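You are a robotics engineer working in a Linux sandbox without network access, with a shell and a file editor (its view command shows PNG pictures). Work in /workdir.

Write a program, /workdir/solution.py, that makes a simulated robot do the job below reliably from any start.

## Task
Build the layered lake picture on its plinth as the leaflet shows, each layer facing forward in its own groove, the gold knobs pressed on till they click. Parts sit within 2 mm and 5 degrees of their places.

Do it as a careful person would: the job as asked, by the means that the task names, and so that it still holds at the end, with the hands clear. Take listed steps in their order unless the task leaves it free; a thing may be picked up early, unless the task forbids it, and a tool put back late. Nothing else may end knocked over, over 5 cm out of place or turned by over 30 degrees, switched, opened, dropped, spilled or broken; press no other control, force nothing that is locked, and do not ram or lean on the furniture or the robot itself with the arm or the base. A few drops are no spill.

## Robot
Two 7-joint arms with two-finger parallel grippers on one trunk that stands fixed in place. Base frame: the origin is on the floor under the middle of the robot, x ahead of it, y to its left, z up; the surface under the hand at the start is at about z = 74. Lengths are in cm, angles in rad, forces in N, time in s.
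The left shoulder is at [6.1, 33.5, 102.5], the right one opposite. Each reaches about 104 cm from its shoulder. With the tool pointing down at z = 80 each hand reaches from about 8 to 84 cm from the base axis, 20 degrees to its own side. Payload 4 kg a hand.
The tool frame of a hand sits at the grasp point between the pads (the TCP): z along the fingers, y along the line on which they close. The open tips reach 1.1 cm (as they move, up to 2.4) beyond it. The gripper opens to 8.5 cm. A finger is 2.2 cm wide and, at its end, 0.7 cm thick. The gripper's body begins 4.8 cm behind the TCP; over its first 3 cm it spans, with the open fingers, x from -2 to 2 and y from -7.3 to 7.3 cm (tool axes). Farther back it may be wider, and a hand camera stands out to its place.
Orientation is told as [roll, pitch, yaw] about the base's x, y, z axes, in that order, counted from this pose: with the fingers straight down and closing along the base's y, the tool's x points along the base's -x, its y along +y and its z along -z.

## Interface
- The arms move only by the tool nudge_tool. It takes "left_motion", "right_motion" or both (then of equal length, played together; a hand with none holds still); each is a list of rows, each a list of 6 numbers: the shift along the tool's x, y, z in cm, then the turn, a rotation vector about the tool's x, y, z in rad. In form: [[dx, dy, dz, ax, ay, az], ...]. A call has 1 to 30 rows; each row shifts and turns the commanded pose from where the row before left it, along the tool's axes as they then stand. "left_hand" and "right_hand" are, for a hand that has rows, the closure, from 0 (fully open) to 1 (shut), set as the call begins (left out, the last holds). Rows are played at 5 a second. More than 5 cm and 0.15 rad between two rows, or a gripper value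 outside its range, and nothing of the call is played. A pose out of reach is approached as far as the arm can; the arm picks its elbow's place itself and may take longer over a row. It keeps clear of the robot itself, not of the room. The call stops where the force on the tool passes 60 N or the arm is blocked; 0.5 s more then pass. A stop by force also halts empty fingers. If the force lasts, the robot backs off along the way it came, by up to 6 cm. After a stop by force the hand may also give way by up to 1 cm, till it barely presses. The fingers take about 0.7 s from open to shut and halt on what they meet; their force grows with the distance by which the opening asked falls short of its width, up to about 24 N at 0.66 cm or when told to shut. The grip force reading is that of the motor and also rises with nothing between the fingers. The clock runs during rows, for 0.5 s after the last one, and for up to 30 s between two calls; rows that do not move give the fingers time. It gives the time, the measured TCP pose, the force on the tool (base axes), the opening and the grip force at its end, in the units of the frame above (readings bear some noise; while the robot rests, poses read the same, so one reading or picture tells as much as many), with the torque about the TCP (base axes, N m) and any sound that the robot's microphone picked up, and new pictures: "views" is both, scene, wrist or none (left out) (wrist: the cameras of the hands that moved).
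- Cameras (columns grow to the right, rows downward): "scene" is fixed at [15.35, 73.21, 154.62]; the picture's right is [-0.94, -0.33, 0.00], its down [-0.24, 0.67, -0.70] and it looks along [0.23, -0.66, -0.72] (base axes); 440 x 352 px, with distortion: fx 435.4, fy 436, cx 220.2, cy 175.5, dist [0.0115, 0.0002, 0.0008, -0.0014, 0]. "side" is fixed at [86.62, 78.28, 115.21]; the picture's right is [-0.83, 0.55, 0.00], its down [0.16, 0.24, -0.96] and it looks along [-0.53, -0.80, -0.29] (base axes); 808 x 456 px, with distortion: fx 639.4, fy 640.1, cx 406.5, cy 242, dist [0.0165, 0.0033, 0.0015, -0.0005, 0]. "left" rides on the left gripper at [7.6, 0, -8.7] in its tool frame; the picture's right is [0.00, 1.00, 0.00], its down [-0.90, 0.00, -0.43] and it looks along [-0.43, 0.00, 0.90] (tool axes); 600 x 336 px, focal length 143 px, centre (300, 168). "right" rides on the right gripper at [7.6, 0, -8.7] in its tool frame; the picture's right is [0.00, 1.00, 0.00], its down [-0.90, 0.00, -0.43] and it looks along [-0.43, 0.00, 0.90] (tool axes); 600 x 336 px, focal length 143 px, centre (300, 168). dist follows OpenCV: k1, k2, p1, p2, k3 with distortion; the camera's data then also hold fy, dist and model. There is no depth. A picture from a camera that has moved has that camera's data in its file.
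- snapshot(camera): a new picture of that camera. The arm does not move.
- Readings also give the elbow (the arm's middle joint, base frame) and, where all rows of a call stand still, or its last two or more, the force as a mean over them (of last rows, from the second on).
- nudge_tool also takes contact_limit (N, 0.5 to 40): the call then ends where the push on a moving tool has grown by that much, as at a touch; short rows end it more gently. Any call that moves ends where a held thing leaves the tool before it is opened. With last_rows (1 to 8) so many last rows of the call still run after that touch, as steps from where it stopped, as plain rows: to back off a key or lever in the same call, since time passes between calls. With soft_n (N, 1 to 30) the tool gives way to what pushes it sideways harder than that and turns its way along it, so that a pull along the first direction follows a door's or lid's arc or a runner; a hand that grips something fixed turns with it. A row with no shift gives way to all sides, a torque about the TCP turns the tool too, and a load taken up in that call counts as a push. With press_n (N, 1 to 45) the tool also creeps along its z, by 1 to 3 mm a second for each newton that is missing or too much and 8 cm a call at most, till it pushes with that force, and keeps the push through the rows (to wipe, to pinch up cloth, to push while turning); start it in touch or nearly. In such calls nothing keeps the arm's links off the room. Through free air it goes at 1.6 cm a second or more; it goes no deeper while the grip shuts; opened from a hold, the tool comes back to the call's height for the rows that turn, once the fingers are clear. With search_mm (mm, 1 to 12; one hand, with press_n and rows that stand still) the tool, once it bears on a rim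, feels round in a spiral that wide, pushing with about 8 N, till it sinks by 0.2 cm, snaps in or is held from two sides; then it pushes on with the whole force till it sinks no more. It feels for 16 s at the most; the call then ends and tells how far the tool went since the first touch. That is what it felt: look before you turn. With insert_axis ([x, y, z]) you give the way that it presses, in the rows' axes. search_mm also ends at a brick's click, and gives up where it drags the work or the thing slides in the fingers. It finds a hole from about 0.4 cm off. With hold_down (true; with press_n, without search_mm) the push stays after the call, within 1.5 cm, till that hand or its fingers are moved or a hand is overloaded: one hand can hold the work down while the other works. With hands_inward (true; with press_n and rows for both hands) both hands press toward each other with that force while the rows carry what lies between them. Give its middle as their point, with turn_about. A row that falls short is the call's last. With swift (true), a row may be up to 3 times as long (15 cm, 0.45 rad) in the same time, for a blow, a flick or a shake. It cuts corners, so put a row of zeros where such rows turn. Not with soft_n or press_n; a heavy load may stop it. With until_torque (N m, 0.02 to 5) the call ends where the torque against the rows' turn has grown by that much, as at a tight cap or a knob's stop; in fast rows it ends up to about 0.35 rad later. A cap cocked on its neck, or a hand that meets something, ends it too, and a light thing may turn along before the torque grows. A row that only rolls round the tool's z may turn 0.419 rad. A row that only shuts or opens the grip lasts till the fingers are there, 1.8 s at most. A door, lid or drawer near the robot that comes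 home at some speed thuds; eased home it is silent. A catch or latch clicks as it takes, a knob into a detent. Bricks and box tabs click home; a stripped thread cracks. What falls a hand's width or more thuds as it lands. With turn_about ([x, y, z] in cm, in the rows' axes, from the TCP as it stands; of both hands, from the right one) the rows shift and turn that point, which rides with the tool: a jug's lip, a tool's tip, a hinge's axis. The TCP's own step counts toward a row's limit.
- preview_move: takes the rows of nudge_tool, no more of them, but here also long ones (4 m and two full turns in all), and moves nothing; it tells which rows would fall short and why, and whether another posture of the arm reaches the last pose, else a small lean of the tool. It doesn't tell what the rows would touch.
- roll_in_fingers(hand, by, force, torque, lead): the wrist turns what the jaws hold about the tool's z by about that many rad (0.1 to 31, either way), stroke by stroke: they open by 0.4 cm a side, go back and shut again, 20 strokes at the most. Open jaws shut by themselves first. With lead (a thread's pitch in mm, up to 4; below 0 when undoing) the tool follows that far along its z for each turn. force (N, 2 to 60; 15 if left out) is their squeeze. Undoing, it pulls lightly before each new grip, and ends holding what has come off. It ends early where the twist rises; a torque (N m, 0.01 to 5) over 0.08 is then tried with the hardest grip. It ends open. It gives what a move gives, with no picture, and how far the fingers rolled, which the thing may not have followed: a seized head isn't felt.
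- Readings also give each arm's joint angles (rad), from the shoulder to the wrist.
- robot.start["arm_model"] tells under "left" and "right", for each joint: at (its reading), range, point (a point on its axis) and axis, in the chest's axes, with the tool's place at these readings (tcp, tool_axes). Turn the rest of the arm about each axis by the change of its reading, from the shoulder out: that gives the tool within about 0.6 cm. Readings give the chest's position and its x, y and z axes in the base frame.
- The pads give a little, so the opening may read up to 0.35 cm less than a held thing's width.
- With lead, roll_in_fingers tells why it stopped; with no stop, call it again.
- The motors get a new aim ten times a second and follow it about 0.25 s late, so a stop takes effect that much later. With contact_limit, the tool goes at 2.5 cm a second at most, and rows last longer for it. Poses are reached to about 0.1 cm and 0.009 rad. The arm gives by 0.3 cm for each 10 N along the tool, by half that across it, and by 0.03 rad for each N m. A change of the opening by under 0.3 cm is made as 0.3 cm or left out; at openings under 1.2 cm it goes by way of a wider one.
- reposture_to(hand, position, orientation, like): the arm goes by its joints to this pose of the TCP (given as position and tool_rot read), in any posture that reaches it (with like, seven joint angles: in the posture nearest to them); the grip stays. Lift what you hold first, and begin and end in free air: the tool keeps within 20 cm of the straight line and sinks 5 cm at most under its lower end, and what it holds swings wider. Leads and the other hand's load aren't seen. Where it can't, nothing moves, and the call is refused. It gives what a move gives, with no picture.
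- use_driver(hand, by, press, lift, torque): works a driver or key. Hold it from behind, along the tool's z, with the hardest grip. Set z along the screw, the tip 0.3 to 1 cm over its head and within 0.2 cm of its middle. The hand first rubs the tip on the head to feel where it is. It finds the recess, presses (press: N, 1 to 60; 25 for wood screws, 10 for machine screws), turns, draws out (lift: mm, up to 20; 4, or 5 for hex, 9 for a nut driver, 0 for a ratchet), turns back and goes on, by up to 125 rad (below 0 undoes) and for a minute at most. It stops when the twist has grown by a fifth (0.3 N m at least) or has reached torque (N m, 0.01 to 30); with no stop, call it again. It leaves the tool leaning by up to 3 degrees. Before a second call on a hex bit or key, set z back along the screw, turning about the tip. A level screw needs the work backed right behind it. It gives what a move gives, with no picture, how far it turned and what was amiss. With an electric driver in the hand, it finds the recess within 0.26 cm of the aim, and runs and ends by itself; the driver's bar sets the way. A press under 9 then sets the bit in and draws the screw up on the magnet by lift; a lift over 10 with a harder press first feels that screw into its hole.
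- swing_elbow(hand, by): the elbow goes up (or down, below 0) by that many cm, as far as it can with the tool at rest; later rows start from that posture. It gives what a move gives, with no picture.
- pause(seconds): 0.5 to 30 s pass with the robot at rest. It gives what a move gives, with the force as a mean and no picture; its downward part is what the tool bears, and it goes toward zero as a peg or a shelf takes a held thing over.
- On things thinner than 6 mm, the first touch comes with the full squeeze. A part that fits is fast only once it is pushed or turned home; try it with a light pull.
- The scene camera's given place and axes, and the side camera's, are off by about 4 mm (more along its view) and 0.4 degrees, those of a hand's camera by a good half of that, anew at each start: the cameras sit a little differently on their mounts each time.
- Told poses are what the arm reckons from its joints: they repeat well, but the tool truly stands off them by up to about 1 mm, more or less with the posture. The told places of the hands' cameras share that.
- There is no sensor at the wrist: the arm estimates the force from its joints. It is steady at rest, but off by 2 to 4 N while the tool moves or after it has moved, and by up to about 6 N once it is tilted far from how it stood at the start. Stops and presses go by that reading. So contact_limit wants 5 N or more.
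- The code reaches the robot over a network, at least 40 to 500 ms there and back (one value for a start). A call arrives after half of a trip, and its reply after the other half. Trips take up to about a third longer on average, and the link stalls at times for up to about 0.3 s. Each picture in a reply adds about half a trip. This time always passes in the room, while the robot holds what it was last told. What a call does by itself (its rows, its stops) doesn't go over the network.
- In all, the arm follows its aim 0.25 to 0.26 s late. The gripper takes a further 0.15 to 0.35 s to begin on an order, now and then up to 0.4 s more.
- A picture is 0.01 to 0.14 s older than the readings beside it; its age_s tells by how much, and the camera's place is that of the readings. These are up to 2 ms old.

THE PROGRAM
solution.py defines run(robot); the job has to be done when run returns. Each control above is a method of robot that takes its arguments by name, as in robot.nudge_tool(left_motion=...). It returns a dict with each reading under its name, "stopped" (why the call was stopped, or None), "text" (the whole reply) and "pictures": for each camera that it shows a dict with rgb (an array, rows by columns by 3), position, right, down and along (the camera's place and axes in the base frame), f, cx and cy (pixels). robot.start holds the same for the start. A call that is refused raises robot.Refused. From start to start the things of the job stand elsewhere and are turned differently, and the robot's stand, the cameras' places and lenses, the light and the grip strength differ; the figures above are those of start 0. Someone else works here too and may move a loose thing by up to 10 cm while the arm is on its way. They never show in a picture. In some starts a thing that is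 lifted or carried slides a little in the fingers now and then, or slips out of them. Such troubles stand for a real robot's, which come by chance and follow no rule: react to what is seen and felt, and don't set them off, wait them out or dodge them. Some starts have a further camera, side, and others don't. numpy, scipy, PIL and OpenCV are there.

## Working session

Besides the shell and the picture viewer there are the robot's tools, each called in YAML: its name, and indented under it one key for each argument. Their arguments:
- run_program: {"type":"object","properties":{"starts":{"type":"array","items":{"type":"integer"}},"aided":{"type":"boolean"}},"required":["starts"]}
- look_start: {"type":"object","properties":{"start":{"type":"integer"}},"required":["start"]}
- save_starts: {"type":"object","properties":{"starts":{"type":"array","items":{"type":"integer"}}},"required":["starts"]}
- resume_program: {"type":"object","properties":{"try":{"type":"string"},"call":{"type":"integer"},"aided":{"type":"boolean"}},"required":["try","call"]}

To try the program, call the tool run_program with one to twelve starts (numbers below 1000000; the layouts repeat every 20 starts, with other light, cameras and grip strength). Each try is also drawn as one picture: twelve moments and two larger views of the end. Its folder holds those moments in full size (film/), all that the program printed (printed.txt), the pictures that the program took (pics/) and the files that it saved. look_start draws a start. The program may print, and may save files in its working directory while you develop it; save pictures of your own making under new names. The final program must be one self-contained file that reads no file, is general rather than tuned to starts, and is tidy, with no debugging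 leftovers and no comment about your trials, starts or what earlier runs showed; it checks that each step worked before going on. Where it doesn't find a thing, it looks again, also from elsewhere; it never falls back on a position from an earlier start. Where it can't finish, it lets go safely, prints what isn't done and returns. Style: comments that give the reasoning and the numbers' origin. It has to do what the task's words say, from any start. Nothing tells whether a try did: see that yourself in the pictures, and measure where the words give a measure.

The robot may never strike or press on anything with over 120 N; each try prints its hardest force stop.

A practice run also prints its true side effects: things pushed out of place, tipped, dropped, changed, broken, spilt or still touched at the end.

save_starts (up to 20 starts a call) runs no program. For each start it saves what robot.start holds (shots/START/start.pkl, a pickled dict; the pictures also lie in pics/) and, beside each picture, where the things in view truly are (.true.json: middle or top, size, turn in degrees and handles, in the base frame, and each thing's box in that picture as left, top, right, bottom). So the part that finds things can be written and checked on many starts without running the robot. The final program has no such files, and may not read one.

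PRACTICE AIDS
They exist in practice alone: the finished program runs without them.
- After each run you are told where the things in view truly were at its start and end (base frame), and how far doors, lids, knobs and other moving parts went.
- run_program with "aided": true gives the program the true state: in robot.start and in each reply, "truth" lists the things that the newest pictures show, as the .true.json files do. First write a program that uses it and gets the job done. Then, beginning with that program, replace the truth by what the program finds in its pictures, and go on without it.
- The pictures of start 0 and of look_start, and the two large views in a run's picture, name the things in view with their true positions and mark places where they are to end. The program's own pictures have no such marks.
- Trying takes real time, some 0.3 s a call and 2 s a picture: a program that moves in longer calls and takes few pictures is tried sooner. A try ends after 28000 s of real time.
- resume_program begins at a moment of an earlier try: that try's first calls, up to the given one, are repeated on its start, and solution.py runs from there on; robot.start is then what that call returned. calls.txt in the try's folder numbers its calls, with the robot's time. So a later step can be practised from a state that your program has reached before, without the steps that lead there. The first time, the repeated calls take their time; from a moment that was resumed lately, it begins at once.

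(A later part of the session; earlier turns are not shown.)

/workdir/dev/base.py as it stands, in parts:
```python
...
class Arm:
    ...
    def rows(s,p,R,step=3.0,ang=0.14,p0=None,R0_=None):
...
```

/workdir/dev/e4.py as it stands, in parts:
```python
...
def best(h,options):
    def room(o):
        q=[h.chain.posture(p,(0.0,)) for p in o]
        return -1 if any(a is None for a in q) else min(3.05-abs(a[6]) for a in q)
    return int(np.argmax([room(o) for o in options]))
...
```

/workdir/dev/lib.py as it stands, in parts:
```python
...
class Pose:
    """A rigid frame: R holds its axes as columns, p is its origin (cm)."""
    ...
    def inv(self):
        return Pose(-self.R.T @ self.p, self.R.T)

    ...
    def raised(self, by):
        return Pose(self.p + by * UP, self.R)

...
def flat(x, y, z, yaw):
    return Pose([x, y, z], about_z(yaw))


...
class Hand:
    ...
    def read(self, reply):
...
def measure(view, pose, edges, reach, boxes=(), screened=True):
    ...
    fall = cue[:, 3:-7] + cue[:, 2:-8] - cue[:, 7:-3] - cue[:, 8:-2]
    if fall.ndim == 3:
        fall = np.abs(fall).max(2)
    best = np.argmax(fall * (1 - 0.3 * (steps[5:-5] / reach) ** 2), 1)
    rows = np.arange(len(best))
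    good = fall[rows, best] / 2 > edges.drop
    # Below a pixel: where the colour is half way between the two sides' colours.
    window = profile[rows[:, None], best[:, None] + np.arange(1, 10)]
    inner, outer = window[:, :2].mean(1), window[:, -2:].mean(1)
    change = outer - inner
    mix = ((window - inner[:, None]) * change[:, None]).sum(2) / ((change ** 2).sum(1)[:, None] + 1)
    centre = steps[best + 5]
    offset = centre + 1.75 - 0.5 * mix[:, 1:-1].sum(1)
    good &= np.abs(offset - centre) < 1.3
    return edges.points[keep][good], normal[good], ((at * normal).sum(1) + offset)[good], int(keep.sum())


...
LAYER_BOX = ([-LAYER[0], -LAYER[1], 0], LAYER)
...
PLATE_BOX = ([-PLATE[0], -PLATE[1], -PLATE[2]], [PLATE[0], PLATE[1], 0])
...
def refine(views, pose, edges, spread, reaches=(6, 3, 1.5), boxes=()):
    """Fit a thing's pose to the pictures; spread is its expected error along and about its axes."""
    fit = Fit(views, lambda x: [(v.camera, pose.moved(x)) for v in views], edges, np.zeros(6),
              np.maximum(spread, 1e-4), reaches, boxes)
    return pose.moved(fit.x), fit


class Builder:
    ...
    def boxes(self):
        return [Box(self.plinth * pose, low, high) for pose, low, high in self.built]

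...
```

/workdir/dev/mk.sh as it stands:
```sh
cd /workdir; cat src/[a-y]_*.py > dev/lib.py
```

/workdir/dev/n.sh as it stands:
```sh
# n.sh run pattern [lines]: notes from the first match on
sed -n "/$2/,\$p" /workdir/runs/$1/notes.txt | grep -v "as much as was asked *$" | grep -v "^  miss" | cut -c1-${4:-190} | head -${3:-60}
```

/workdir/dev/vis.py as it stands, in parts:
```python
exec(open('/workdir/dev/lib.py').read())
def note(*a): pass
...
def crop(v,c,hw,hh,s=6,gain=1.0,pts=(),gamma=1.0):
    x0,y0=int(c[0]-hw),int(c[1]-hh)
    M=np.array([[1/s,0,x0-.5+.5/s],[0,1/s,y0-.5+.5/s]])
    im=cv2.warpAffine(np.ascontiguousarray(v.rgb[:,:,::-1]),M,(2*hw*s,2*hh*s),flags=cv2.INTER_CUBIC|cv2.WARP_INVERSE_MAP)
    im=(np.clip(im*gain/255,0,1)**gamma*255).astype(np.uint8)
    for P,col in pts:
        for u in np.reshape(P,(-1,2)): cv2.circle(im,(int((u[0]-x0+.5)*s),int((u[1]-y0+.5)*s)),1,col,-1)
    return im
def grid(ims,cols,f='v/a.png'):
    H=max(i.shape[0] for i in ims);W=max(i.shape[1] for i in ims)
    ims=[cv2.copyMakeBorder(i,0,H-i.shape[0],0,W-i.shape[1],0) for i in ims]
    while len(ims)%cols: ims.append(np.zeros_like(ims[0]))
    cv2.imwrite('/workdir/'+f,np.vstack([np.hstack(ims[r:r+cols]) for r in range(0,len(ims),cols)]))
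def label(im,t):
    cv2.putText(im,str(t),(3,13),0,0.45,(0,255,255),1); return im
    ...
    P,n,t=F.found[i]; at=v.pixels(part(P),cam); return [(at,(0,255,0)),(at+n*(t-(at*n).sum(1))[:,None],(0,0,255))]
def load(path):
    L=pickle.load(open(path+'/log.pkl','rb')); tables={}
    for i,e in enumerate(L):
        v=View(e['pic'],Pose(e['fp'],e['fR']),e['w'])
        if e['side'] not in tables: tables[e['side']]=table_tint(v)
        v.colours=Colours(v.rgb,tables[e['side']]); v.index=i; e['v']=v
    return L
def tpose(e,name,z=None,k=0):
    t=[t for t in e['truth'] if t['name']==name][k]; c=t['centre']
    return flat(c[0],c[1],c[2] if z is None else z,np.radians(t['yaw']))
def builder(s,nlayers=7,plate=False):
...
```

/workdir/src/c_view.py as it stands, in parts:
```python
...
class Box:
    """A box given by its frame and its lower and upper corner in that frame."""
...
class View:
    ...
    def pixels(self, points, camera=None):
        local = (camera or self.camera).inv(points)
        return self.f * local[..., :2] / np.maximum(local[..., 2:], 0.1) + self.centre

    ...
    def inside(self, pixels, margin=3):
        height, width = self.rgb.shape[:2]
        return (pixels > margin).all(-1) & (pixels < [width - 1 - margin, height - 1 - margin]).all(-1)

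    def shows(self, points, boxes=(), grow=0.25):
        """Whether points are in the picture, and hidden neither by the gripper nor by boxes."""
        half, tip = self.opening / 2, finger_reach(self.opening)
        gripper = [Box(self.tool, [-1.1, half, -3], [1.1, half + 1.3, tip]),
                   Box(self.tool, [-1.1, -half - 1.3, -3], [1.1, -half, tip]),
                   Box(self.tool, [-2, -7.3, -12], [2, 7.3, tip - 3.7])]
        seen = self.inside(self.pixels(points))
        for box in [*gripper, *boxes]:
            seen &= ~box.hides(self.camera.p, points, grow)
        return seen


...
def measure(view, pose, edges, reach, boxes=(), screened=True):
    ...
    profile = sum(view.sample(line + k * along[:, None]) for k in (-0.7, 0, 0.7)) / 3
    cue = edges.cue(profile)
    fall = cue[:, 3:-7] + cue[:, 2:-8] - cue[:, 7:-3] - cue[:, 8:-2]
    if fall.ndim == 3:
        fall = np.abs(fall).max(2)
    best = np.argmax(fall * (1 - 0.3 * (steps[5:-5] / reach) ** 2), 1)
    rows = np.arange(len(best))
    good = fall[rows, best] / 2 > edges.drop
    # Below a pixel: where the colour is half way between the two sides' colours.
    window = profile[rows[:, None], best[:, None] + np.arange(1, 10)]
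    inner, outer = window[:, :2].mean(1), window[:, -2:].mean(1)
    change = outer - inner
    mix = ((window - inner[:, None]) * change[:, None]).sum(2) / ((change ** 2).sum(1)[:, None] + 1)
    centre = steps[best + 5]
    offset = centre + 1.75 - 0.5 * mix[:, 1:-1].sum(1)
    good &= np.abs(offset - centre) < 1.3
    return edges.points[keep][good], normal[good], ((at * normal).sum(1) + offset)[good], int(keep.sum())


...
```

View /workdir/v/a.png

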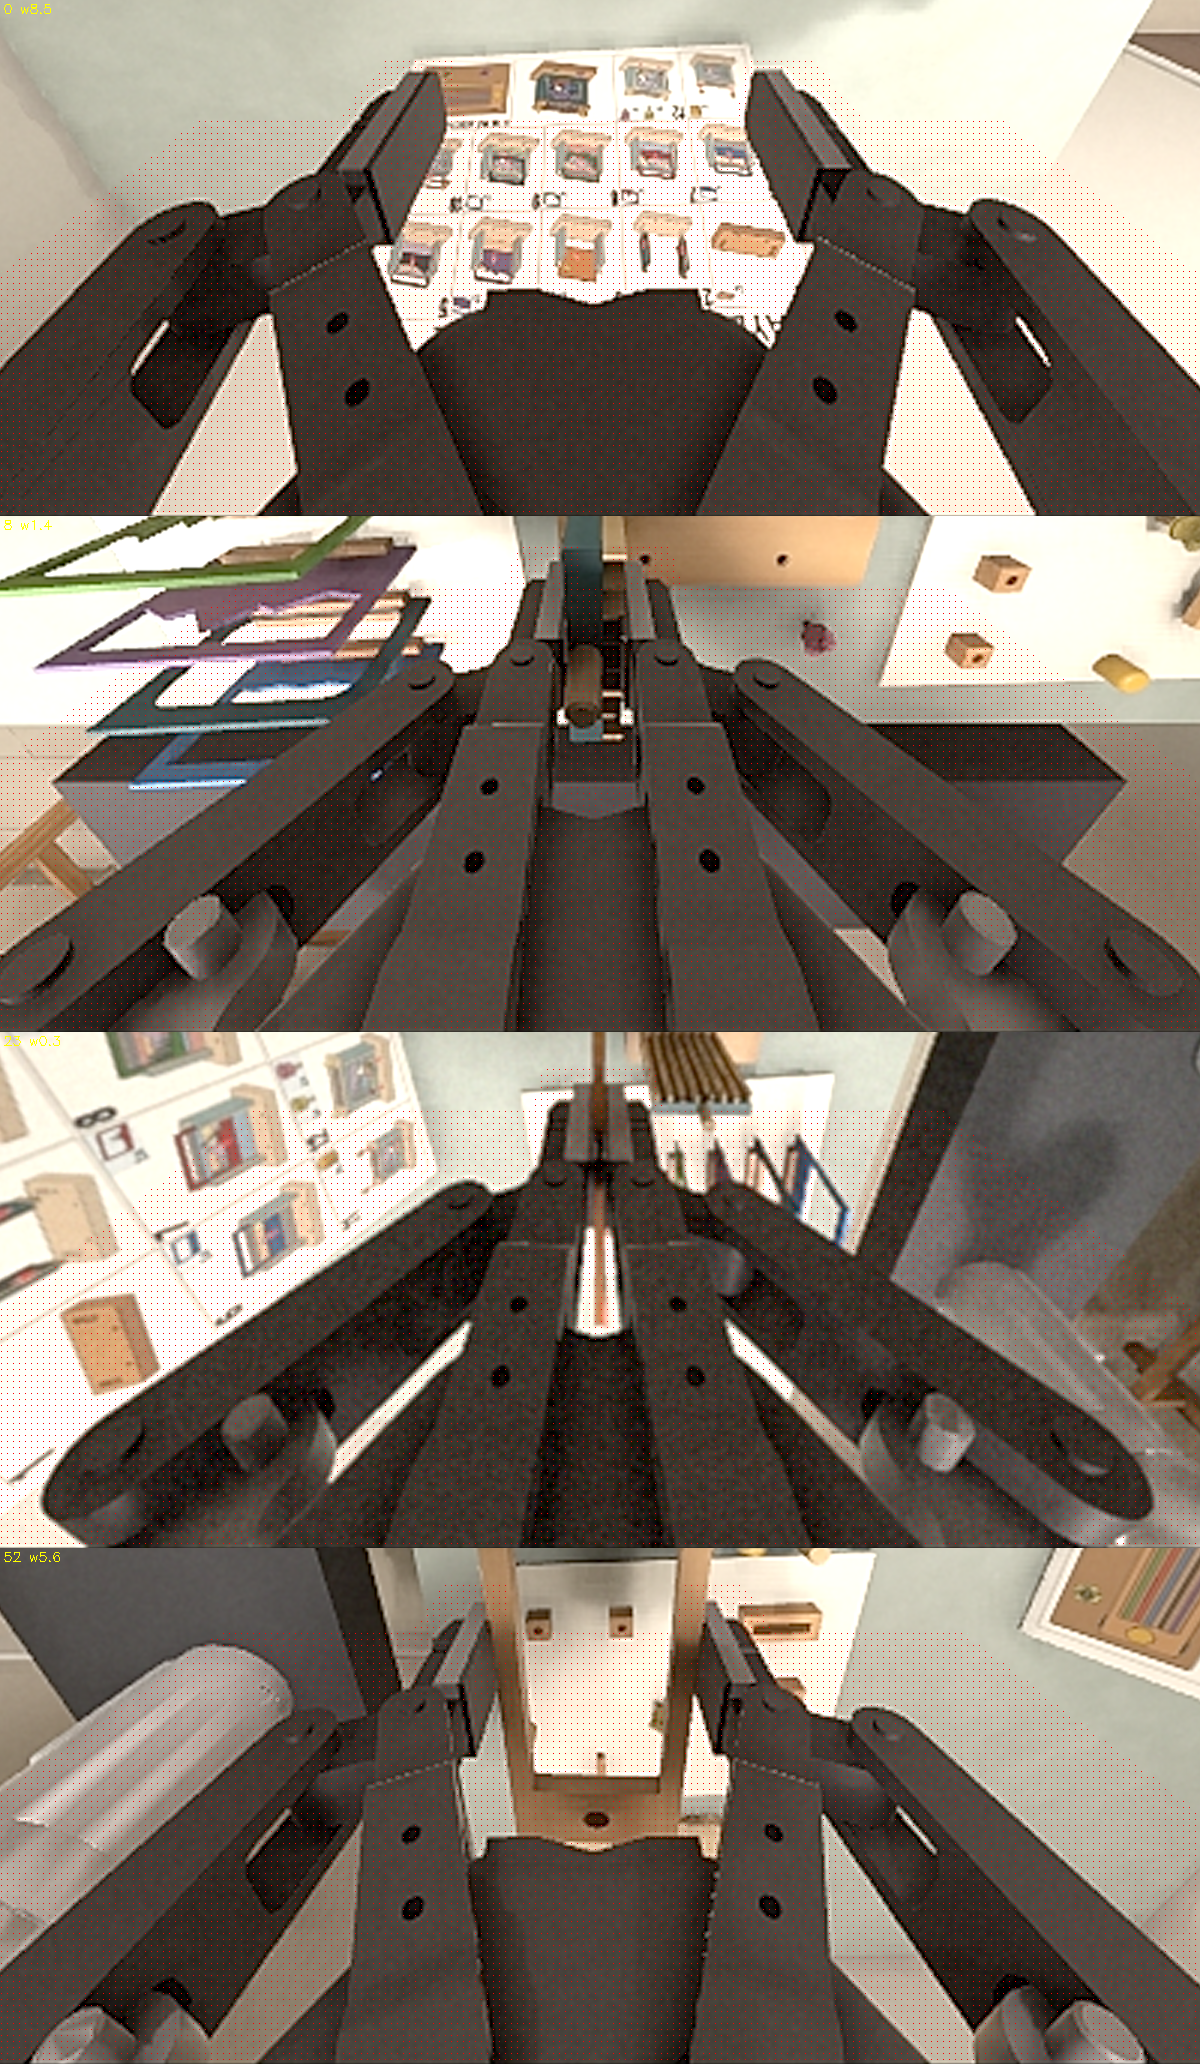

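```bash
cd /workdir && cat > dev/t48.py <<'E'
exec(open('/workdir/dev/vis.py').read())
import collections
res=collections.defaultdict(list)
for s in (203,204,207,208,209,211,212,214,216,201):
    L=load(f'runs/021_start{s}'); n=0; rows=[]
    for i,e in enumerate(L):
        if e['tag'].startswith('attempt'): break
        if e['tag'] not in ('hover<set_layer','set_layer<once','hover<set_plate'): continue
        if e['tag']=='set_layer<once': n+=1
        v=e['v']; b=builder(s,n)
        if not rows: P0=tpose(e,'picture plinth',76.4)
        hb=[] if e['w']<0.1 else [Box(v.tool*Pose([0,0,9.2],np.diag([1,-1,-1.])),*LAYER_BOX)] if e['w']<1 else [Box(v.tool*Pose([0,0,0.6],np.diag([1,-1,-1.])),*PLATE_BOX)]
        pose,F=refine([v],P0,b.edges,[0.5,0.5,0.05,0,0,0.05],boxes=b.boxes()+hb)
        rows.append((e['tag'],np.r_[F.x[:2],np.degrees(F.x[5]),F.share,F.count,np.sqrt(np.mean(np.minimum(F.miss**2,1)))],np.sign(P0.inv(v.camera.p)[0])))
    med=np.median([r[1] for r in rows if r[0]=='set_layer<once'],0)*[1,1,1,0,0,0]
    for t,x,sg in rows: res[t].append((x-med)*[sg,1,1,1,1,1])
    res['truth'].append(med)
for t,x in res.items():
    x=np.array(x); print('%-18s'%t,len(x),'mean',x.mean(0).round(3),'rms',np.sqrt((x[:,:3]**2).mean(0)).round(3),'max',np.abs(x[:,:3]).max(0))
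E
python3 dev/t48.py
python3 - <<'E'
import re
p='/workdir/src/c_view.py'; s=open(p).read()
old=s[s.index("        gripper = [Box(self.tool, [-1.1, half, -3]"):s.index("        seen = self.inside(self.pixels(points))")]
new='''        gripper = [Box(self.tool, [-2, -4.5, -12], [2, 4.5, -4.8])]
        for hand in (self.tool, self.tool * flat(0, 0, 0, np.pi)):      # each finger, and the links behind it
            gripper += [Box(hand, [-1.1, half, -3], [1.1, half + 1.3, tip]),
                        Box(hand, [-1.3, half, -12], [1.3, 7.3, tip - 4.2])]
'''
s=s.replace(old,new); open(p,'w').write(s)
E
sh dev/mk.sh; echo mask; python3 dev/t48.py
python3 - <<'E'
p='/workdir/src/c_view.py'; s=open(p).read()
old=s[s.index("    # Below a pixel: where"):s.index("    centre = steps[best + 5]")]
new='''    # Below a pixel: unmix each colour into the inner and the outer one. The shares need not add up to 1,
    # as the ground darkens toward a part; the fourth channel only holds them near it where the hues are alike.
    window = profile[rows[:, None], best[:, None] + np.arange(1, 10)]
    window = np.concatenate([window, np.full(window.shape[:2] + (1,), 15.0)], -1)
    sides = np.stack([window[:, :2].mean(1), window[:, -2:].mean(1)], 1)
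    mix = 1 - (window @ np.linalg.pinv(sides))[..., 0]
'''
s=s.replace(old,new); open(p,'w').write(s)
E
sh dev/mk.sh; echo unmix; python3 dev/t48.py
```

```text
mask
unmixTraceback (most recent call last):
  File "/workdir/dev/t48.py", line 13, in <module>
    pose,F=refine([v],P0,b.edges,[0.5,0.5,0.05,0,0,0.05],boxes=b.boxes()+hb)
                                                               ~~~~~~~^^
  File "<string>", line 1283, in boxes
TypeError: unsupported operand type(s) for *: 'NoneType' and 'Pose'
Traceback (most recent call last):
  File "/workdir/dev/t48.py", line 13, in <module>
    pose,F=refine([v],P0,b.edges,[0.5,0.5,0.05,0,0,0.05],boxes=b.boxes()+hb)
                                                               ~~~~~~~^^
  File "<string>", line 1284, in boxes
TypeError: unsupported operand type(s) for *: 'NoneType' and 'Pose'
Traceback (most recent call last):
  File "/workdir/dev/t48.py", line 13, in <module>
    pose,F=refine([v],P0,b.edges,[0.5,0.5,0.05,0,0,0.05],boxes=b.boxes()+hb)
                                                               ~~~~~~~^^
  File "<string>", line 1285, in boxes
TypeError: unsupported operand type(s) for *: 'NoneType' and 'Pose'
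```

```bash
cd /workdir && git init -q 2>/dev/null; printf 'runs\nshots\npics\nv\nstart0\n__pycache__\n*.pkl\n' > .gitignore; git add -A >/dev/null 2>&1; git commit -qm wip 2>&1 | tail -1; sed -i "s/        hb=\[\] if/        b.plinth=P0; hb=[] if/" dev/t48.py; echo unmix; python3 dev/t48.py
cp dev/lib.py /tmp/lib_new.py
python3 - <<'E'
s=open('/workdir/dev/lib.py').read()
old=s[s.index("    window = np.concatenate([window, np.full"):s.index("    centre = steps[best + 5]")]
new='''    inner, outer = window[:, :2].mean(1), window[:, -2:].mean(1)
    change = outer - inner
    mix = ((window - inner[:, None]) * change[:, None]).sum(2) / ((change ** 2).sum(1)[:, None] + 1)
'''
open('/workdir/dev/lib.py','w').write(s.replace(old,new))
E
echo old; python3 dev/t48.py; sh dev/mk.sh
```

```text
bash: line 163: git: command not found
unmix
oldbash:  7407 Killed                     python3 dev/t48.py
bash:  7414 Killed                     python3 dev/t48.py
```

```bash
cd /workdir && free -m | head -2; ls -la runs/021_*/log.pkl | awk '{print $5/1e6,$9}'; sed -i "s/def load(path):/def load(path,n=None):/; s/L=pickle.load(open(path+'\/log.pkl','rb')); tables={}/L=pickle.load(open(path+'\/log.pkl','rb'))[:n]; tables={}/" dev/vis.py; sed -i "s/L=load(f'runs\/021_start{s}')/L=None; L=load(f'runs\/021_start{s}',54)/" dev/t48.py; echo unmix; python3 dev/t48.py
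python3 - <<'E'
s=open('/workdir/dev/lib.py').read()
old=s[s.index("    window = np.concatenate([window, np.full"):s.index("    centre = steps[best + 5]")]
new='''    inner, outer = window[:, :2].mean(1), window[:, -2:].mean(1)
    change = outer - inner
    mix = ((window - inner[:, None]) * change[:, None]).sum(2) / ((change ** 2).sum(1)[:, None] + 1)
'''
open('/workdir/dev/lib.py','w').write(s.replace(old,new))
E
echo old; python3 dev/t48.py; sh dev/mk.sh; mkdir -p bak; cp -r src bak/src_0700
```

```text
               total        used        free      shared  buff/cache   available
Mem:            3984         247        3835          13          52        3737
82.6648 runs/021_start200/log.pkl
271.092 runs/021_start201/log.pkl
50.4504 runs/021_start203/log.pkl
61.3914 runs/021_start204/log.pkl
78.4102 runs/021_start205/log.pkl
51.6661 runs/021_start207/log.pkl
57.7445 runs/021_start208/log.pkl
54.7052 runs/021_start209/log.pkl
73.5475 runs/021_start211/log.pkl
50.4505 runs/021_start212/log.pkl
86.3122 runs/021_start214/log.pkl
60.7835 runs/021_start216/log.pkl
unmix
hover<set_layer    67 mean [  0.02   0.01   0.01   0.89 125.58   0.27] rms [0.04 0.03 0.22] max [0.1  0.1  0.52]
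set_layer<once     66 mean [  0.01   0.    -0.     0.92 137.06   0.29] rms [0.02 0.02 0.08] max [0.05 0.08 0.23]
hover<set_plate    8 mean [ 0.03  0.04  0.04  0.88 50.88  0.32] rms [0.15 0.15 0.37] max [0.21 0.24 0.65]
truth              10 mean [ 0.   -0.02 -0.08  0.    0.    0.  ] rms [0.07 0.1  0.25] max [0.14 0.22 0.5 ]
old
hover<set_layer    67 mean [  0.01  -0.     0.01   0.88 123.03   0.26] rms [0.04 0.02 0.24] max [0.2  0.09 0.55]
set_layer<once     66 mean [  0.01   0.     0.01   0.93 138.56   0.25] rms [0.02 0.03 0.07] max [0.06 0.1  0.28]
hover<set_plate    8 mean [ 0.04  0.07  0.04  0.85 45.5   0.38] rms [0.14 0.16 0.58] max [0.23 0.22 1.16]
truth              10 mean [ 0.01 -0.01 -0.07  0.    0.    0.  ] rms [0.07 0.1  0.25] max [0.15 0.22 0.45]
```

```bash
cd /workdir && grep -h "~true in hand.*side" runs/021_*/notes.txt | awk '{print $4,$8,$9,$10,$11,$12,$13,$14}' | paste - - - - | head -20; for s in 200 205 209; do echo $s; sh dev/n.sh 021_start$s "== set_side" 26 150 | grep -v "board\|  side \[" ; done
```

```text
7 [-0.09 -0.12 4.07] tilt 0  	8 [-0.02 -0.13 4.06] tilt 0  	13 [-0.06 -0.05 4. ] tilt 0 	14 [-0.11 0.02 6.56] tilt 2  
15 [-0.09 -0.16 6.69] tilt 3  	7 [-0.11 -0.07 4.09] tilt 0  	8 [-0.14 -0.07 4.14] tilt 0  	13 [-0.13 -0.09 4.17] tilt 0  
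14 [-0.1 0.1 4.11] tilt 0  	7 [-0.15 0.08 4.03] tilt 0  	8 [-0.05 0.1 4.04] tilt 0  	13 [-0.16 0.12 4.1 ] tilt 0 
14 [-0.09 -0.09 4.11] tilt 0  	7 [-0.02 -0.02 4. ] tilt 0 	8 [-0.02 0.03 3.96] tilt 1  	13 [-0.03 -0.11 3.52] tilt 0  
14 [-0.15 0.06 3.55] tilt 0  	7 [-0.18 0.09 4.1 ] tilt 0 	8 [-0.16 0.11 4.11] tilt 0  	13 [-0.13 -0.01 4.14] tilt 0  
14 [-0.42 -0.06 5.3 ] tilt 5 	7 [-0.15 -0.12 4.05] tilt 0  	8 [-0.23 -0.09 4.02] tilt 0  	13 [-0.17 -0.13 4.03] tilt 0  
14 [ 0.04 -0.01 4.08] tilt 0 	7 [-0.19 0.04 4.08] tilt 0  	8 [-0.15 0.02 4.11] tilt 0  	13 [-0.13 0.14 4.03] tilt 0  
14 [ 0.12 -0.07 4.06] tilt 0 	7 [-0.06 0.08 4.14] tilt 0  	8 [-0.12 0.07 5.92] tilt 1  	13 [-0.08 0.09 4.03] tilt 0  
14 [-0.21 -0.08 5.75] tilt 1  	7 [-0.2 0.11 4.12] tilt 0  	8 [-0.04 0.13 4.15] tilt 0  	13 [-0.2 0.06 4.12] tilt 0  
14 [-0.15 -0.07 4.08] tilt 0  	7 [ 0. -0.12 4.11] tilt 0 	8 [-0.21 -0.06 4.1 ] tilt 0 	13 [-0.02 -0.06 4.1 ] tilt 0 
14 [0.02 0.14 4.09] tilt 0  	7 [-0.29 -0.04 4.12] tilt 0  	8 [-0.11 -0.11 4.13] tilt 0  	13 [-0.22 -0.06 4.14] tilt 0  
14 [-0.15 0.14 4.15] tilt 0  	7 [-0.14 0.06 4.1 ] tilt 0 	8 [-0.1 0.01 4.06] tilt 0  	13 [-0.19 -0.03 4.08] tilt 0  
14 [ 0.01 -0.04 4.61] tilt 1 			
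200
== set_side () right 10 t18
   before swing [ 1.82 -0.07  1.29  1.88  0.07  1.28 -2.12]
   #13 t22 swing r {'hand': 'right', 'by': 30} [ 32.92 -18.76 104.5 ] F [ 0.3  0.1 -1.1] w 8.53 right hand out of reach, approached as far as the arm 
   #15 t27 repos r {'hand': 'right'} [ 44.92 -12.75 104.47] F [-0.1  0.1  0.4] w 8.53  [ 0.49  0.32  0.02  1.48 -0.01  1.35 -2.04]
side seen 6 [-0.17 -0.04 -0.01] [-0.11 -0.12  0.05] 61 75
  gripped 1.39 22 N
  ~true in hand 7 grooved frame side [-0.09 -0.12  4.07] tilt 0
  ~true in hand 8 grooved frame side [-0.02 -0.13  4.06] tilt 0
  plinth 8 [0.02 0.03 0.06] -0.19 [0.01 0.02] 117 123
  rim -0.00
  fed [0. 0. 0.] [0.04 0.02 0.13] 1.27 1.30
  side depth 1.41
  plinth 9 [ 0.01 -0.01  0.05] 0.14 [0.01 0.01] 182 193
== set_side () right 35 t60
side seen 12 [-0.04 -0.04  0.  ] [ 0.03 -0.11 -0.62] 66 75
  gripped 1.39 22 N
  ~true in hand 13 grooved frame side [-0.06 -0.05  4.  ] tilt 0
  ~true in hand 14 grooved frame side [-0.11  0.02  6.56] tilt 2
  plinth 14 [-0.08 -0.08  0.02] -0.12 [0.02 0.03] 66 78
  rim 1.22
!! set_side the side's tenon doesn't go into its slot 124 
205
== set_side () right 9 t14
   before swing [ 1.49 -0.03  1.02  1.88  0.02  1.27 -2.05]
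   #12 t18 swing r {'hand': 'right', 'by': 30} [ 33.13 -19.25 104.39] F [-0.9 -1.6  0.3] w 8.53 right hand out of reach, approached as far as the arm 
   before swing [ 1.14  0.43  1.03  1.5  -0.37  1.42 -1.67]
   #15 t22 swing r {'hand': 'right', 'by': 30} [ 45.04 -13.18 104.45] F [-1.1 -0.8  1.4] w 8.53 right hand out of reach, approached as far as the arm 
side seen 6 [-0.19  0.05 -0.01] [-0.08  0.12  0.33] 60 75
  gripped 1.39 39 N
  ~true in hand 7 grooved frame side [-0.18  0.09  4.1 ] tilt 0
  ~true in hand 8 grooved frame side [-0.16  0.11  4.11] tilt 0
  plinth 8 [-0.05  0.02 -0.04] 0.04 [0.01 0.01] 151 167
  rim -0.01
  fed [0. 0. 0.] [0.02 0.05 0.11] 1.28 1.30
  side depth 1.38
  plinth 9 [-0.02 -0.04 -0.1 ] -0.16 [0.01 0.01] 180 196
== set_side () right 33 t52
side seen 12 [ 0.23  0.04 -0.  ] [-0.02  0.05  0.33] 63 75
  gripped 1.39 40 N
  ~true in hand 13 grooved frame side [-0.13 -0.01  4.14] tilt 0
  ~true in hand 14 grooved frame side [-0.42 -0.06  5.3 ] tilt 5
  plinth 14 [ 0.08  0.19 -0.04] 0.21 [0.02 0.03] 64 76
  rim 1.34
209
== set_side () right 10 t21
side seen 6 [-0.15  0.1  -0.  ] [-0.03 -0.08  0.73] 72 74
  gripped 1.40 44 N
  ~true in hand 7 grooved frame side [-0.06  0.08  4.14] tilt 0
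  ~true in hand 8 grooved frame side [-0.12  0.07  5.92] tilt 1
  plinth 8 [-0.02 -0.05 -0.01] -0.07 [0.01 0.02] 114 122
  rim 1.82
  fed [-0.07  0.11  0.  ] [-0.04  0.11  1.96] 1.26 1.30
  side depth 1.40
  plinth 9 [-0.04  0.02  0.02] 0.29 [0.01 0.01] 193 206
== set_side () right 38 t70
side seen 12 [-0.08 -0.2   0.  ] [0.09 0.04 0.31] 74 74
  gripped 1.40 44 N
  ~true in hand 13 grooved frame side [-0.08  0.09  4.03] tilt 0
  ~true in hand 14 grooved frame side [-0.21 -0.08  5.75] tilt 1
  plinth 14 [ 0.09  0.14 -0.01] -0.02 [0.02 0.03] 65 77
  rim 1.71
  fed [0. 0. 0.] [ 0.   -0.03  1.84] 1.27 1.30
  side depth 1.40
  plinth 15 [-0.01 -0.1  -0.04] -0.06 [0.01 0.02] 122 134
cal left [-0.07  0.08  0.14] [-0.1   0.18  0.08] [-0.1   0.12  0.  ] 480 553
```

```bash
cd /workdir && grep -h "~true in hand.*layer" runs/0{19,21}_*/notes.txt | awk '{ if ($NF>0) print }' | cut -c16- | head -20; grep -l "gripped 5.9\|gripped 6.0" runs/0{16,17,18,19,20,21}_*/notes.txt; cat > dev/t49.py <<'E'
exec(open('/workdir/dev/vis.py').read())
ims=[]
for s,i in ((200,13),(200,14),(205,13),(205,14),(209,8),(209,14),(204,13),(204,14)):
    L=load(f'runs/021_start{s}',16); e=L[i]; v=e['v']
    ims.append(label(crop(v,(300,185),24,85,6,1.3,gamma=0.7),f'{s} {i}'))
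grid(ims,8)
E
python3 dev/t49.py
```

```text
 23 sky layer [ 0.02 -0.13  4.43] tilt 1
 28 mountain layer [ 0.02 -0.13  5.04] tilt 1
 31 pines layer [ 0.03 -0.06  4.66] tilt 1
 42 reeds layer [-0.2  -0.06  4.44] tilt 1
runs/021_start204/notes.txt
```

View /workdir/v/a.png

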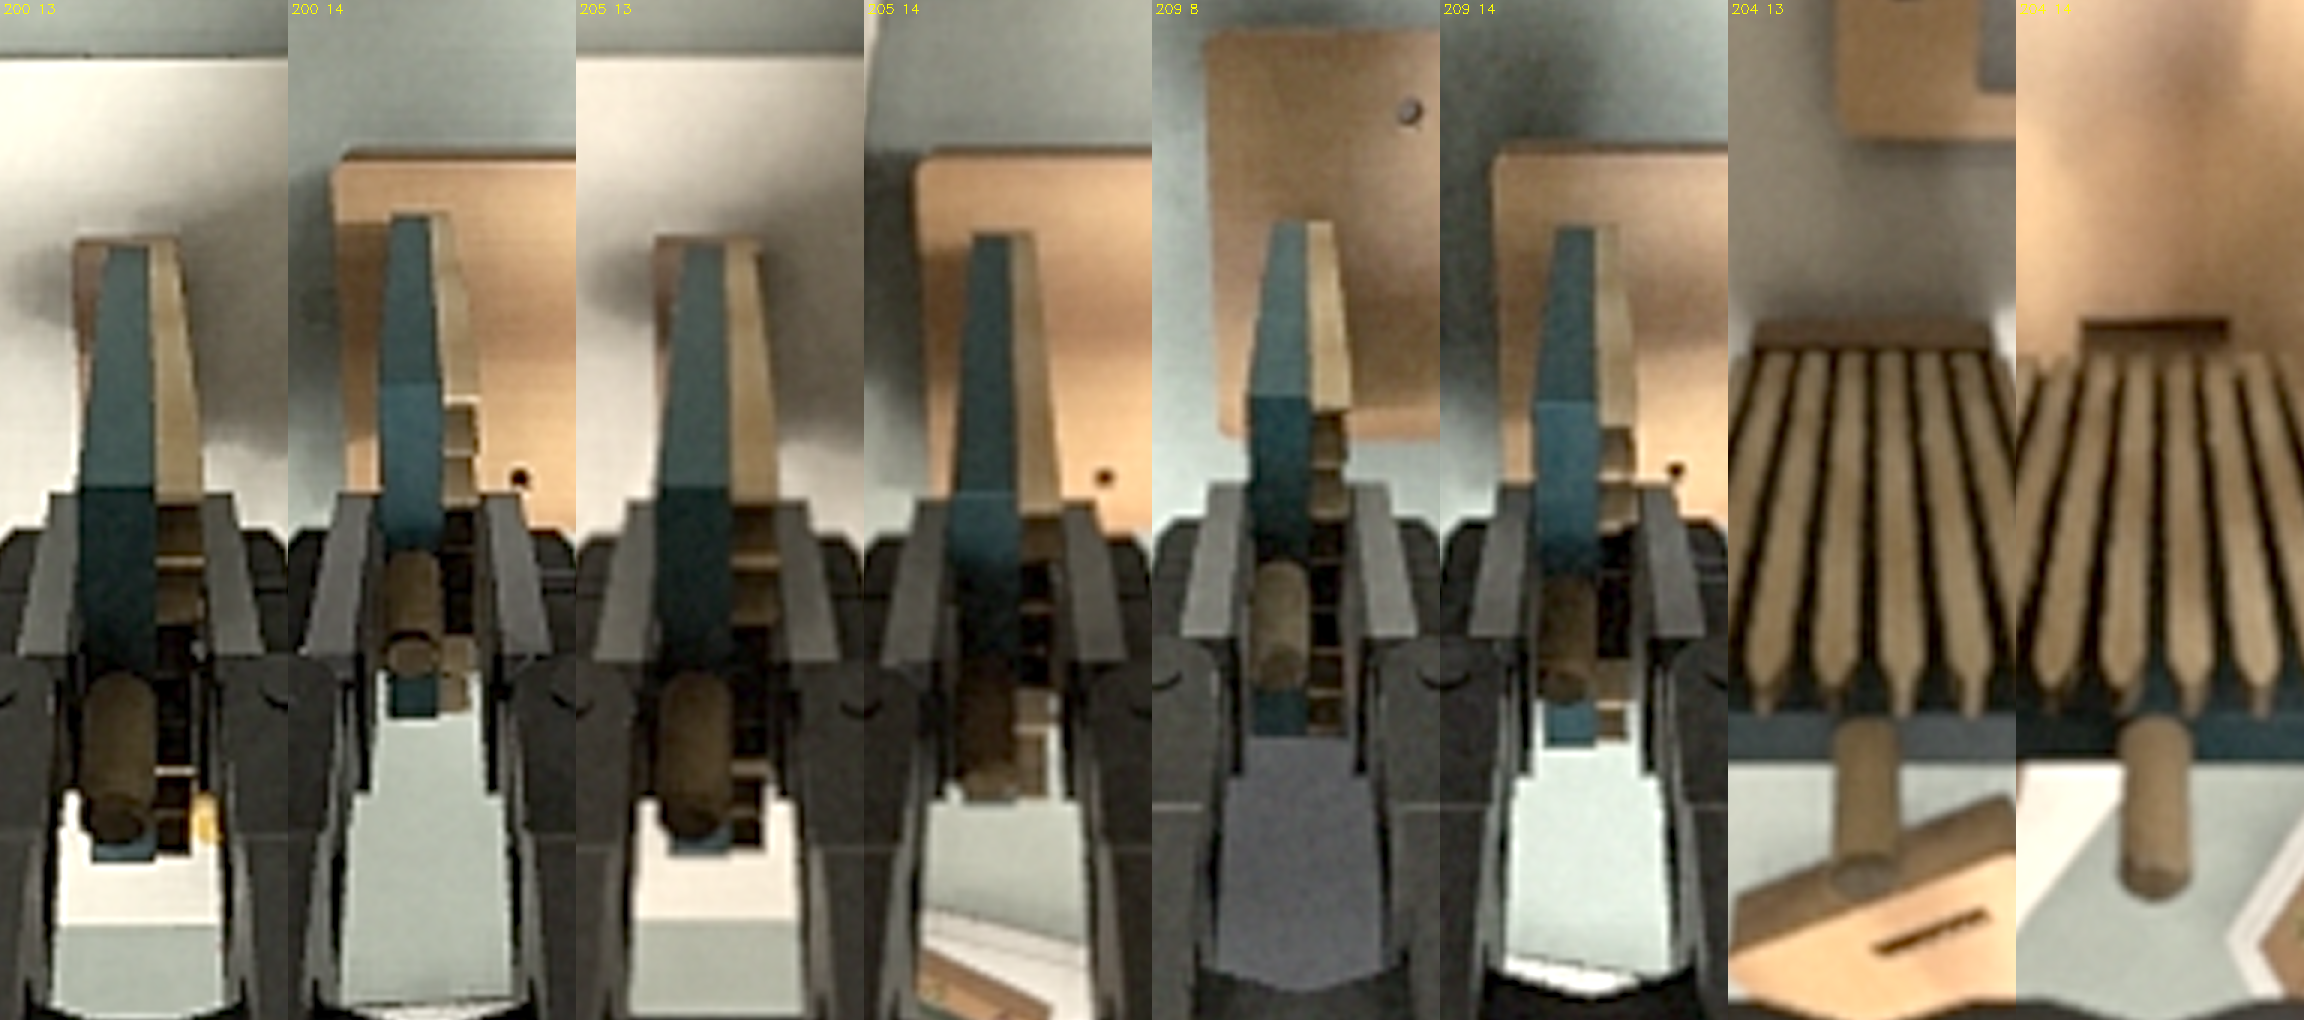

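```bash
cd /workdir && grep -A42 "== set_side () right 33" runs/021_start205/notes.txt | grep -v "as much as was asked *$" | cut -c1-170 | tail -22; cat > dev/t50.py <<'E'
exec(open('/workdir/dev/vis.py').read())
L=load('runs/021_start205',26); ims=[]
for i in (15,16,23,24):
    e=L[i]; v=e['v']; P=tpose(e,'picture plinth',76.4)
    print(i,e['tag'],[(t['name'][:8],P.inv(t['centre']).round(2),t['tilt'],t['yaw'],t['foot_top_z']) for t in e['truth'] if t['name'][:4] in('groo','sky ','pict') and 'board' not in t['name']])
    ims.append(label(crop(v,v.pixels(P.raised(5).p),100,70,4,1.2),i))
grid(ims,2)
E
python3 dev/t50.py
```

```text
  plinth 23 [-0.04 -0.07 -0.01] 0.25 [0.01 0.02] 116 135
  corner -0.05721838375131032
  plinth 24 [ 0.02 -0.27 -0.05] 1.45 [0.01 0.01] 131 169
== set_layer ('mountain',) left 85 t142
mountain 25 [ 0.01  0.04 -0.08] [ 0.07 -0.   -0.01] [0.02 0.02] 36 40
  gripped 0.29 35 N
  ~true in hand 26 mountain layer [0.05 0.08 4.51] tilt 0
  ~true in hand 27 mountain layer [-0.03 -0.01  4.5 ] tilt 0
  plinth 27 [-0.06 -0.   -0.04] 0.16 [0.01 0.02] 115 136
  corner 0.10139817854205375
  plinth 28 [-0.03 -0.43 -0.02] 1.76 [0.01 0.01] 137 150
== set_layer ('pines',) left 102 t172
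pines 29 [-0.01 -0.05 -0.17] [ 0.   -0.    0.05] [0.02 0.03] 38 38
   before swing [ 0.96  0.67  1.09  1.72 -0.65  1.17 -1.2 ]
   #105 t180 swing l {'hand': 'left', 'by': 30} [49.23 19.87 91.26] F [ 0.2  0.5 -0.2] w 1.68 left hand out of reach, approached as far as the arm can: row 1 [ 0.55  0.49
  gripped 0.23 34 N
  ~true in hand 30 pines layer [ 0.05 -0.    4.49] tilt 0
  ~true in hand 31 pines layer [-0.1   0.01  4.44] tilt 0
  plinth 31 [ 0.    0.   -0.04] 0.20 [0.02 0.02] 112 121
  corner 0.050161803780536085
  plinth 32 [-0.02 -0.01 -0.01] -0.06 [0.01 0.01] 135 144
== set_layer ('lake',) left 120 t204
15 set_side<once [('picture ', array([ 0. ,  0. , -1.2]), 0, 103.0, [74.0, 76.4]), ('grooved ', array([6.72, 1.53, 5.1 ]), 0, -77.0, [75.0, 88.0]), ('grooved ', array([-6.66,  0.92,  5.3 ]), 5, 104.0, [75.0, 88.5]), ('sky laye', array([ 23.82, -15.97,   3.2 ]), 0, -93.0, [74.8, 84.4])]
16 calibrate<use [('picture ', array([ 0. ,  0. , -1.2]), 0, 103.0, [74.0, 76.4]), ('grooved ', array([6.72, 1.53, 5.1 ]), 0, -77.0, [75.0, 88.0]), ('grooved ', array([-6.66,  0.92,  5.3 ]), 5, 104.0, [75.0, 88.5]), ('sky laye', array([ 23.82, -15.97,   3.2 ]), 0, -93.0, [74.8, 84.4])]
23 hover<set_layer [('picture ', array([ 0. ,  0. , -1.2]), 0, 103.0, [74.0, 76.4]), ('grooved ', array([6.72, 1.53, 5.1 ]), 0, -77.0, [75.0, 88.0]), ('grooved ', array([-6.66,  0.92,  5.3 ]), 5, 104.0, [75.0, 88.5]), ('sky laye', array([-0.21,  7.54, 18.1 ]), 0, 103.0, [89.7, 99.3])]
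24 set_layer<once [('picture ', array([ 0. ,  0. , -1.2]), 0, 105.0, [74.0, 76.4]), ('grooved ', array([6.69, 1.42, 5.1 ]), 0, -76.0, [75.0, 88.0]), ('grooved ', array([-6.68,  0.96,  5.3 ]), 4, 105.0, [75.0, 88.4]), ('sky laye', array([0.12, 4.32, 4.8 ]), 0, 100.0, [76.4, 86.0])]
```

View /workdir/v/a.png

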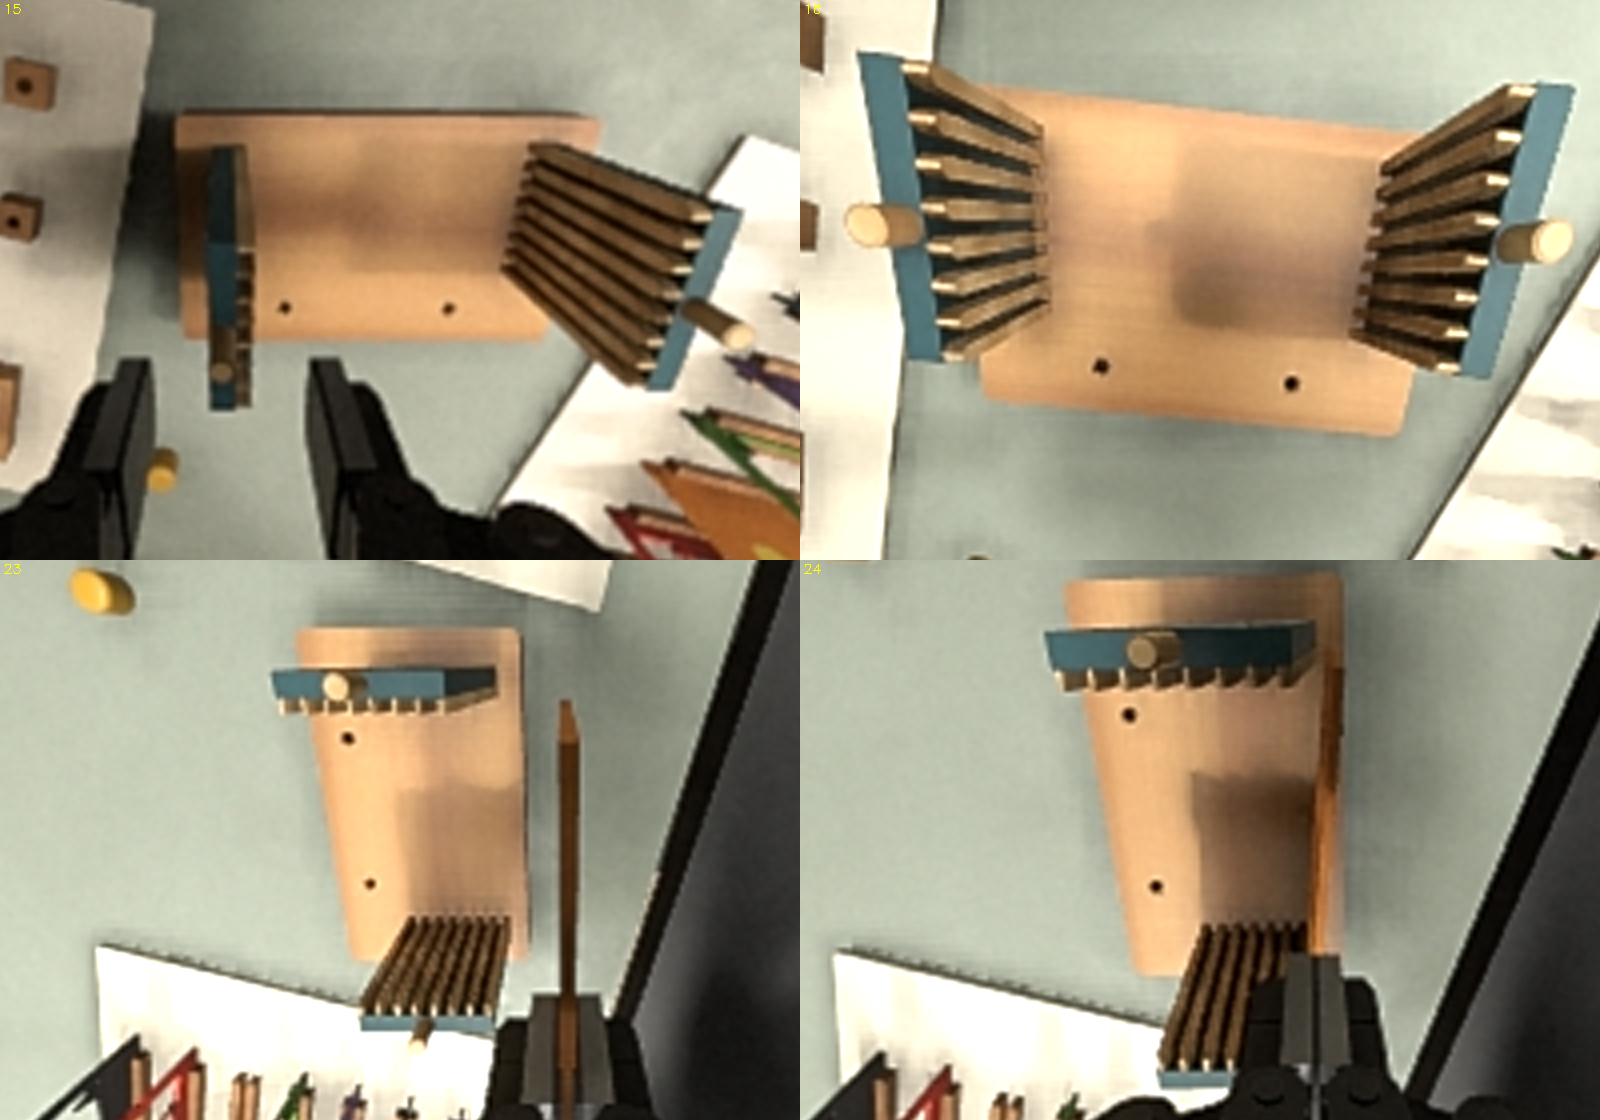

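```bash
cd /workdir && grep -A22 "== set_layer ('window" runs/021_start211/notes.txt | head -24 | cut -c1-200; grep -h -B3 "blocked" runs/021_*/notes.txt | grep -c blocked; grep "blocked" runs/021_*/notes.txt | cut -c1-150 | head -20; sed -n 175,194p runs/021_start211/calls.txt | cut -c1-200; grep -A16 "== set_layer ('window" runs/021_start211/notes.txt >/dev/null
```

```text
== set_layer ('window',) left 166 t283
window 45 [ 0.04 -0.01 -0.15] [ 0.    0.   -0.02] [0.02 0.03] 38 38
  gripped 0.29 20 N
  ~true in hand 46 window mount [ 0.02 -0.1   4.42] tilt 0
  ~true in hand 47 window mount [ 0.14 -0.01  4.39] tilt 0
  plinth 47 [0.25 0.01 0.  ] -0.12 [0.02 0.03] 79 101
  corner -0.08437970559052993
   #179 t307 nudge l {'contact_limit': 8} [ 36.85 -12.7   91.5 ] F [-1.4  0.1  2. ] w 0.29 stopped in row 11 (left hand): the force on the tool changed by as much as was asked 
  blocked [0. 0. 0.] [-0.6  -0.31  5.84] [-0.07, 0.24, -0.06]
   #183 t313 nudge l {'contact_limit': 8} [ 37.59 -12.38  91.86] F [-0.2 -0.3  0.6] w 0.29 stopped in row 9 (left hand): the force on the tool changed by as much as was asked 
  blocked [0.13 0.   0.  ] [ 0.01 -0.    6.2 ] [0.11, 0.11, 0.01]
   #193 t328 nudge l {'contact_limit': 12} [ 37.38 -12.61  91.68] F [0.1 0.  0.7] w 0.0 stopped in row 7 (left hand): the force on the tool changed by as much as was asked 
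!! set_layer the window layer sticks in its grooves 193 
== set_layer ('window',) left 195 t329
window 49 [-0.    0.03 -0.  ] [-0.    0.    0.07] [0.6  0.17] 1 40
!! set_layer the window layer isn't where it was 197 
== set_layer ('window',) left 199 t335
   before swing [-0.44  0.27 -1.08  2.14  0.3   0.9   0.92]
   #200 t336 swing l {'hand': 'left', 'by': 30} [31.55 19.92 92.81] F [ 1.   0.4 -2. ] w 1.67 left hand out of reach, approached as far as the arm can: row 1 [-0.31  0.21 -0.9   2.14  0.22  0.88  1.01
  board [37.9 11.4 74.8] 171.0 0.8696410655975342
rack [38.2 11.4 74.8] -99.0 0.36453795433044434 [0] [0.62]
window 53 [-0.   -0.16  0.  ] [ 0.   -0.   -0.39] [0.6  0.16] 1 40
!! set_layer the window layer isn't where it was 206 
== set_layer ('window',) left 208 t343
3
runs/021_start211/notes.txt:  blocked [0. 0. 0.] [-0.6  -0.31  5.84] [-0.07, 0.24, -0.06]
runs/021_start211/notes.txt:  blocked [0.13 0.   0.  ] [ 0.01 -0.    6.2 ] [0.11, 0.11, 0.01]
runs/021_start212/notes.txt:  blocked [0. 0. 0.] [-0.01 -0.06  9.67] [0.0, 0.2, 0.0]
175 298.7 s snapshot
176 300.0 s nudge_tool
177 300.8 s nudge_tool
178 304.2 s nudge_tool
179 306.9 s nudge_tool
180 308.1 s nudge_tool
181 308.9 s nudge_tool
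182 310.4 s nudge_tool
183 312.8 s nudge_tool
184 313.9 s nudge_tool
185 314.7 s nudge_tool
186 316.1 s nudge_tool
187 319.3 s nudge_tool
188 321.6 s nudge_tool
189 322.8 s nudge_tool
190 324.2 s nudge_tool
191 325.0 s nudge_tool
192 326.3 s nudge_tool
193 328.3 s nudge_tool
194 328.4 s snapshot
```

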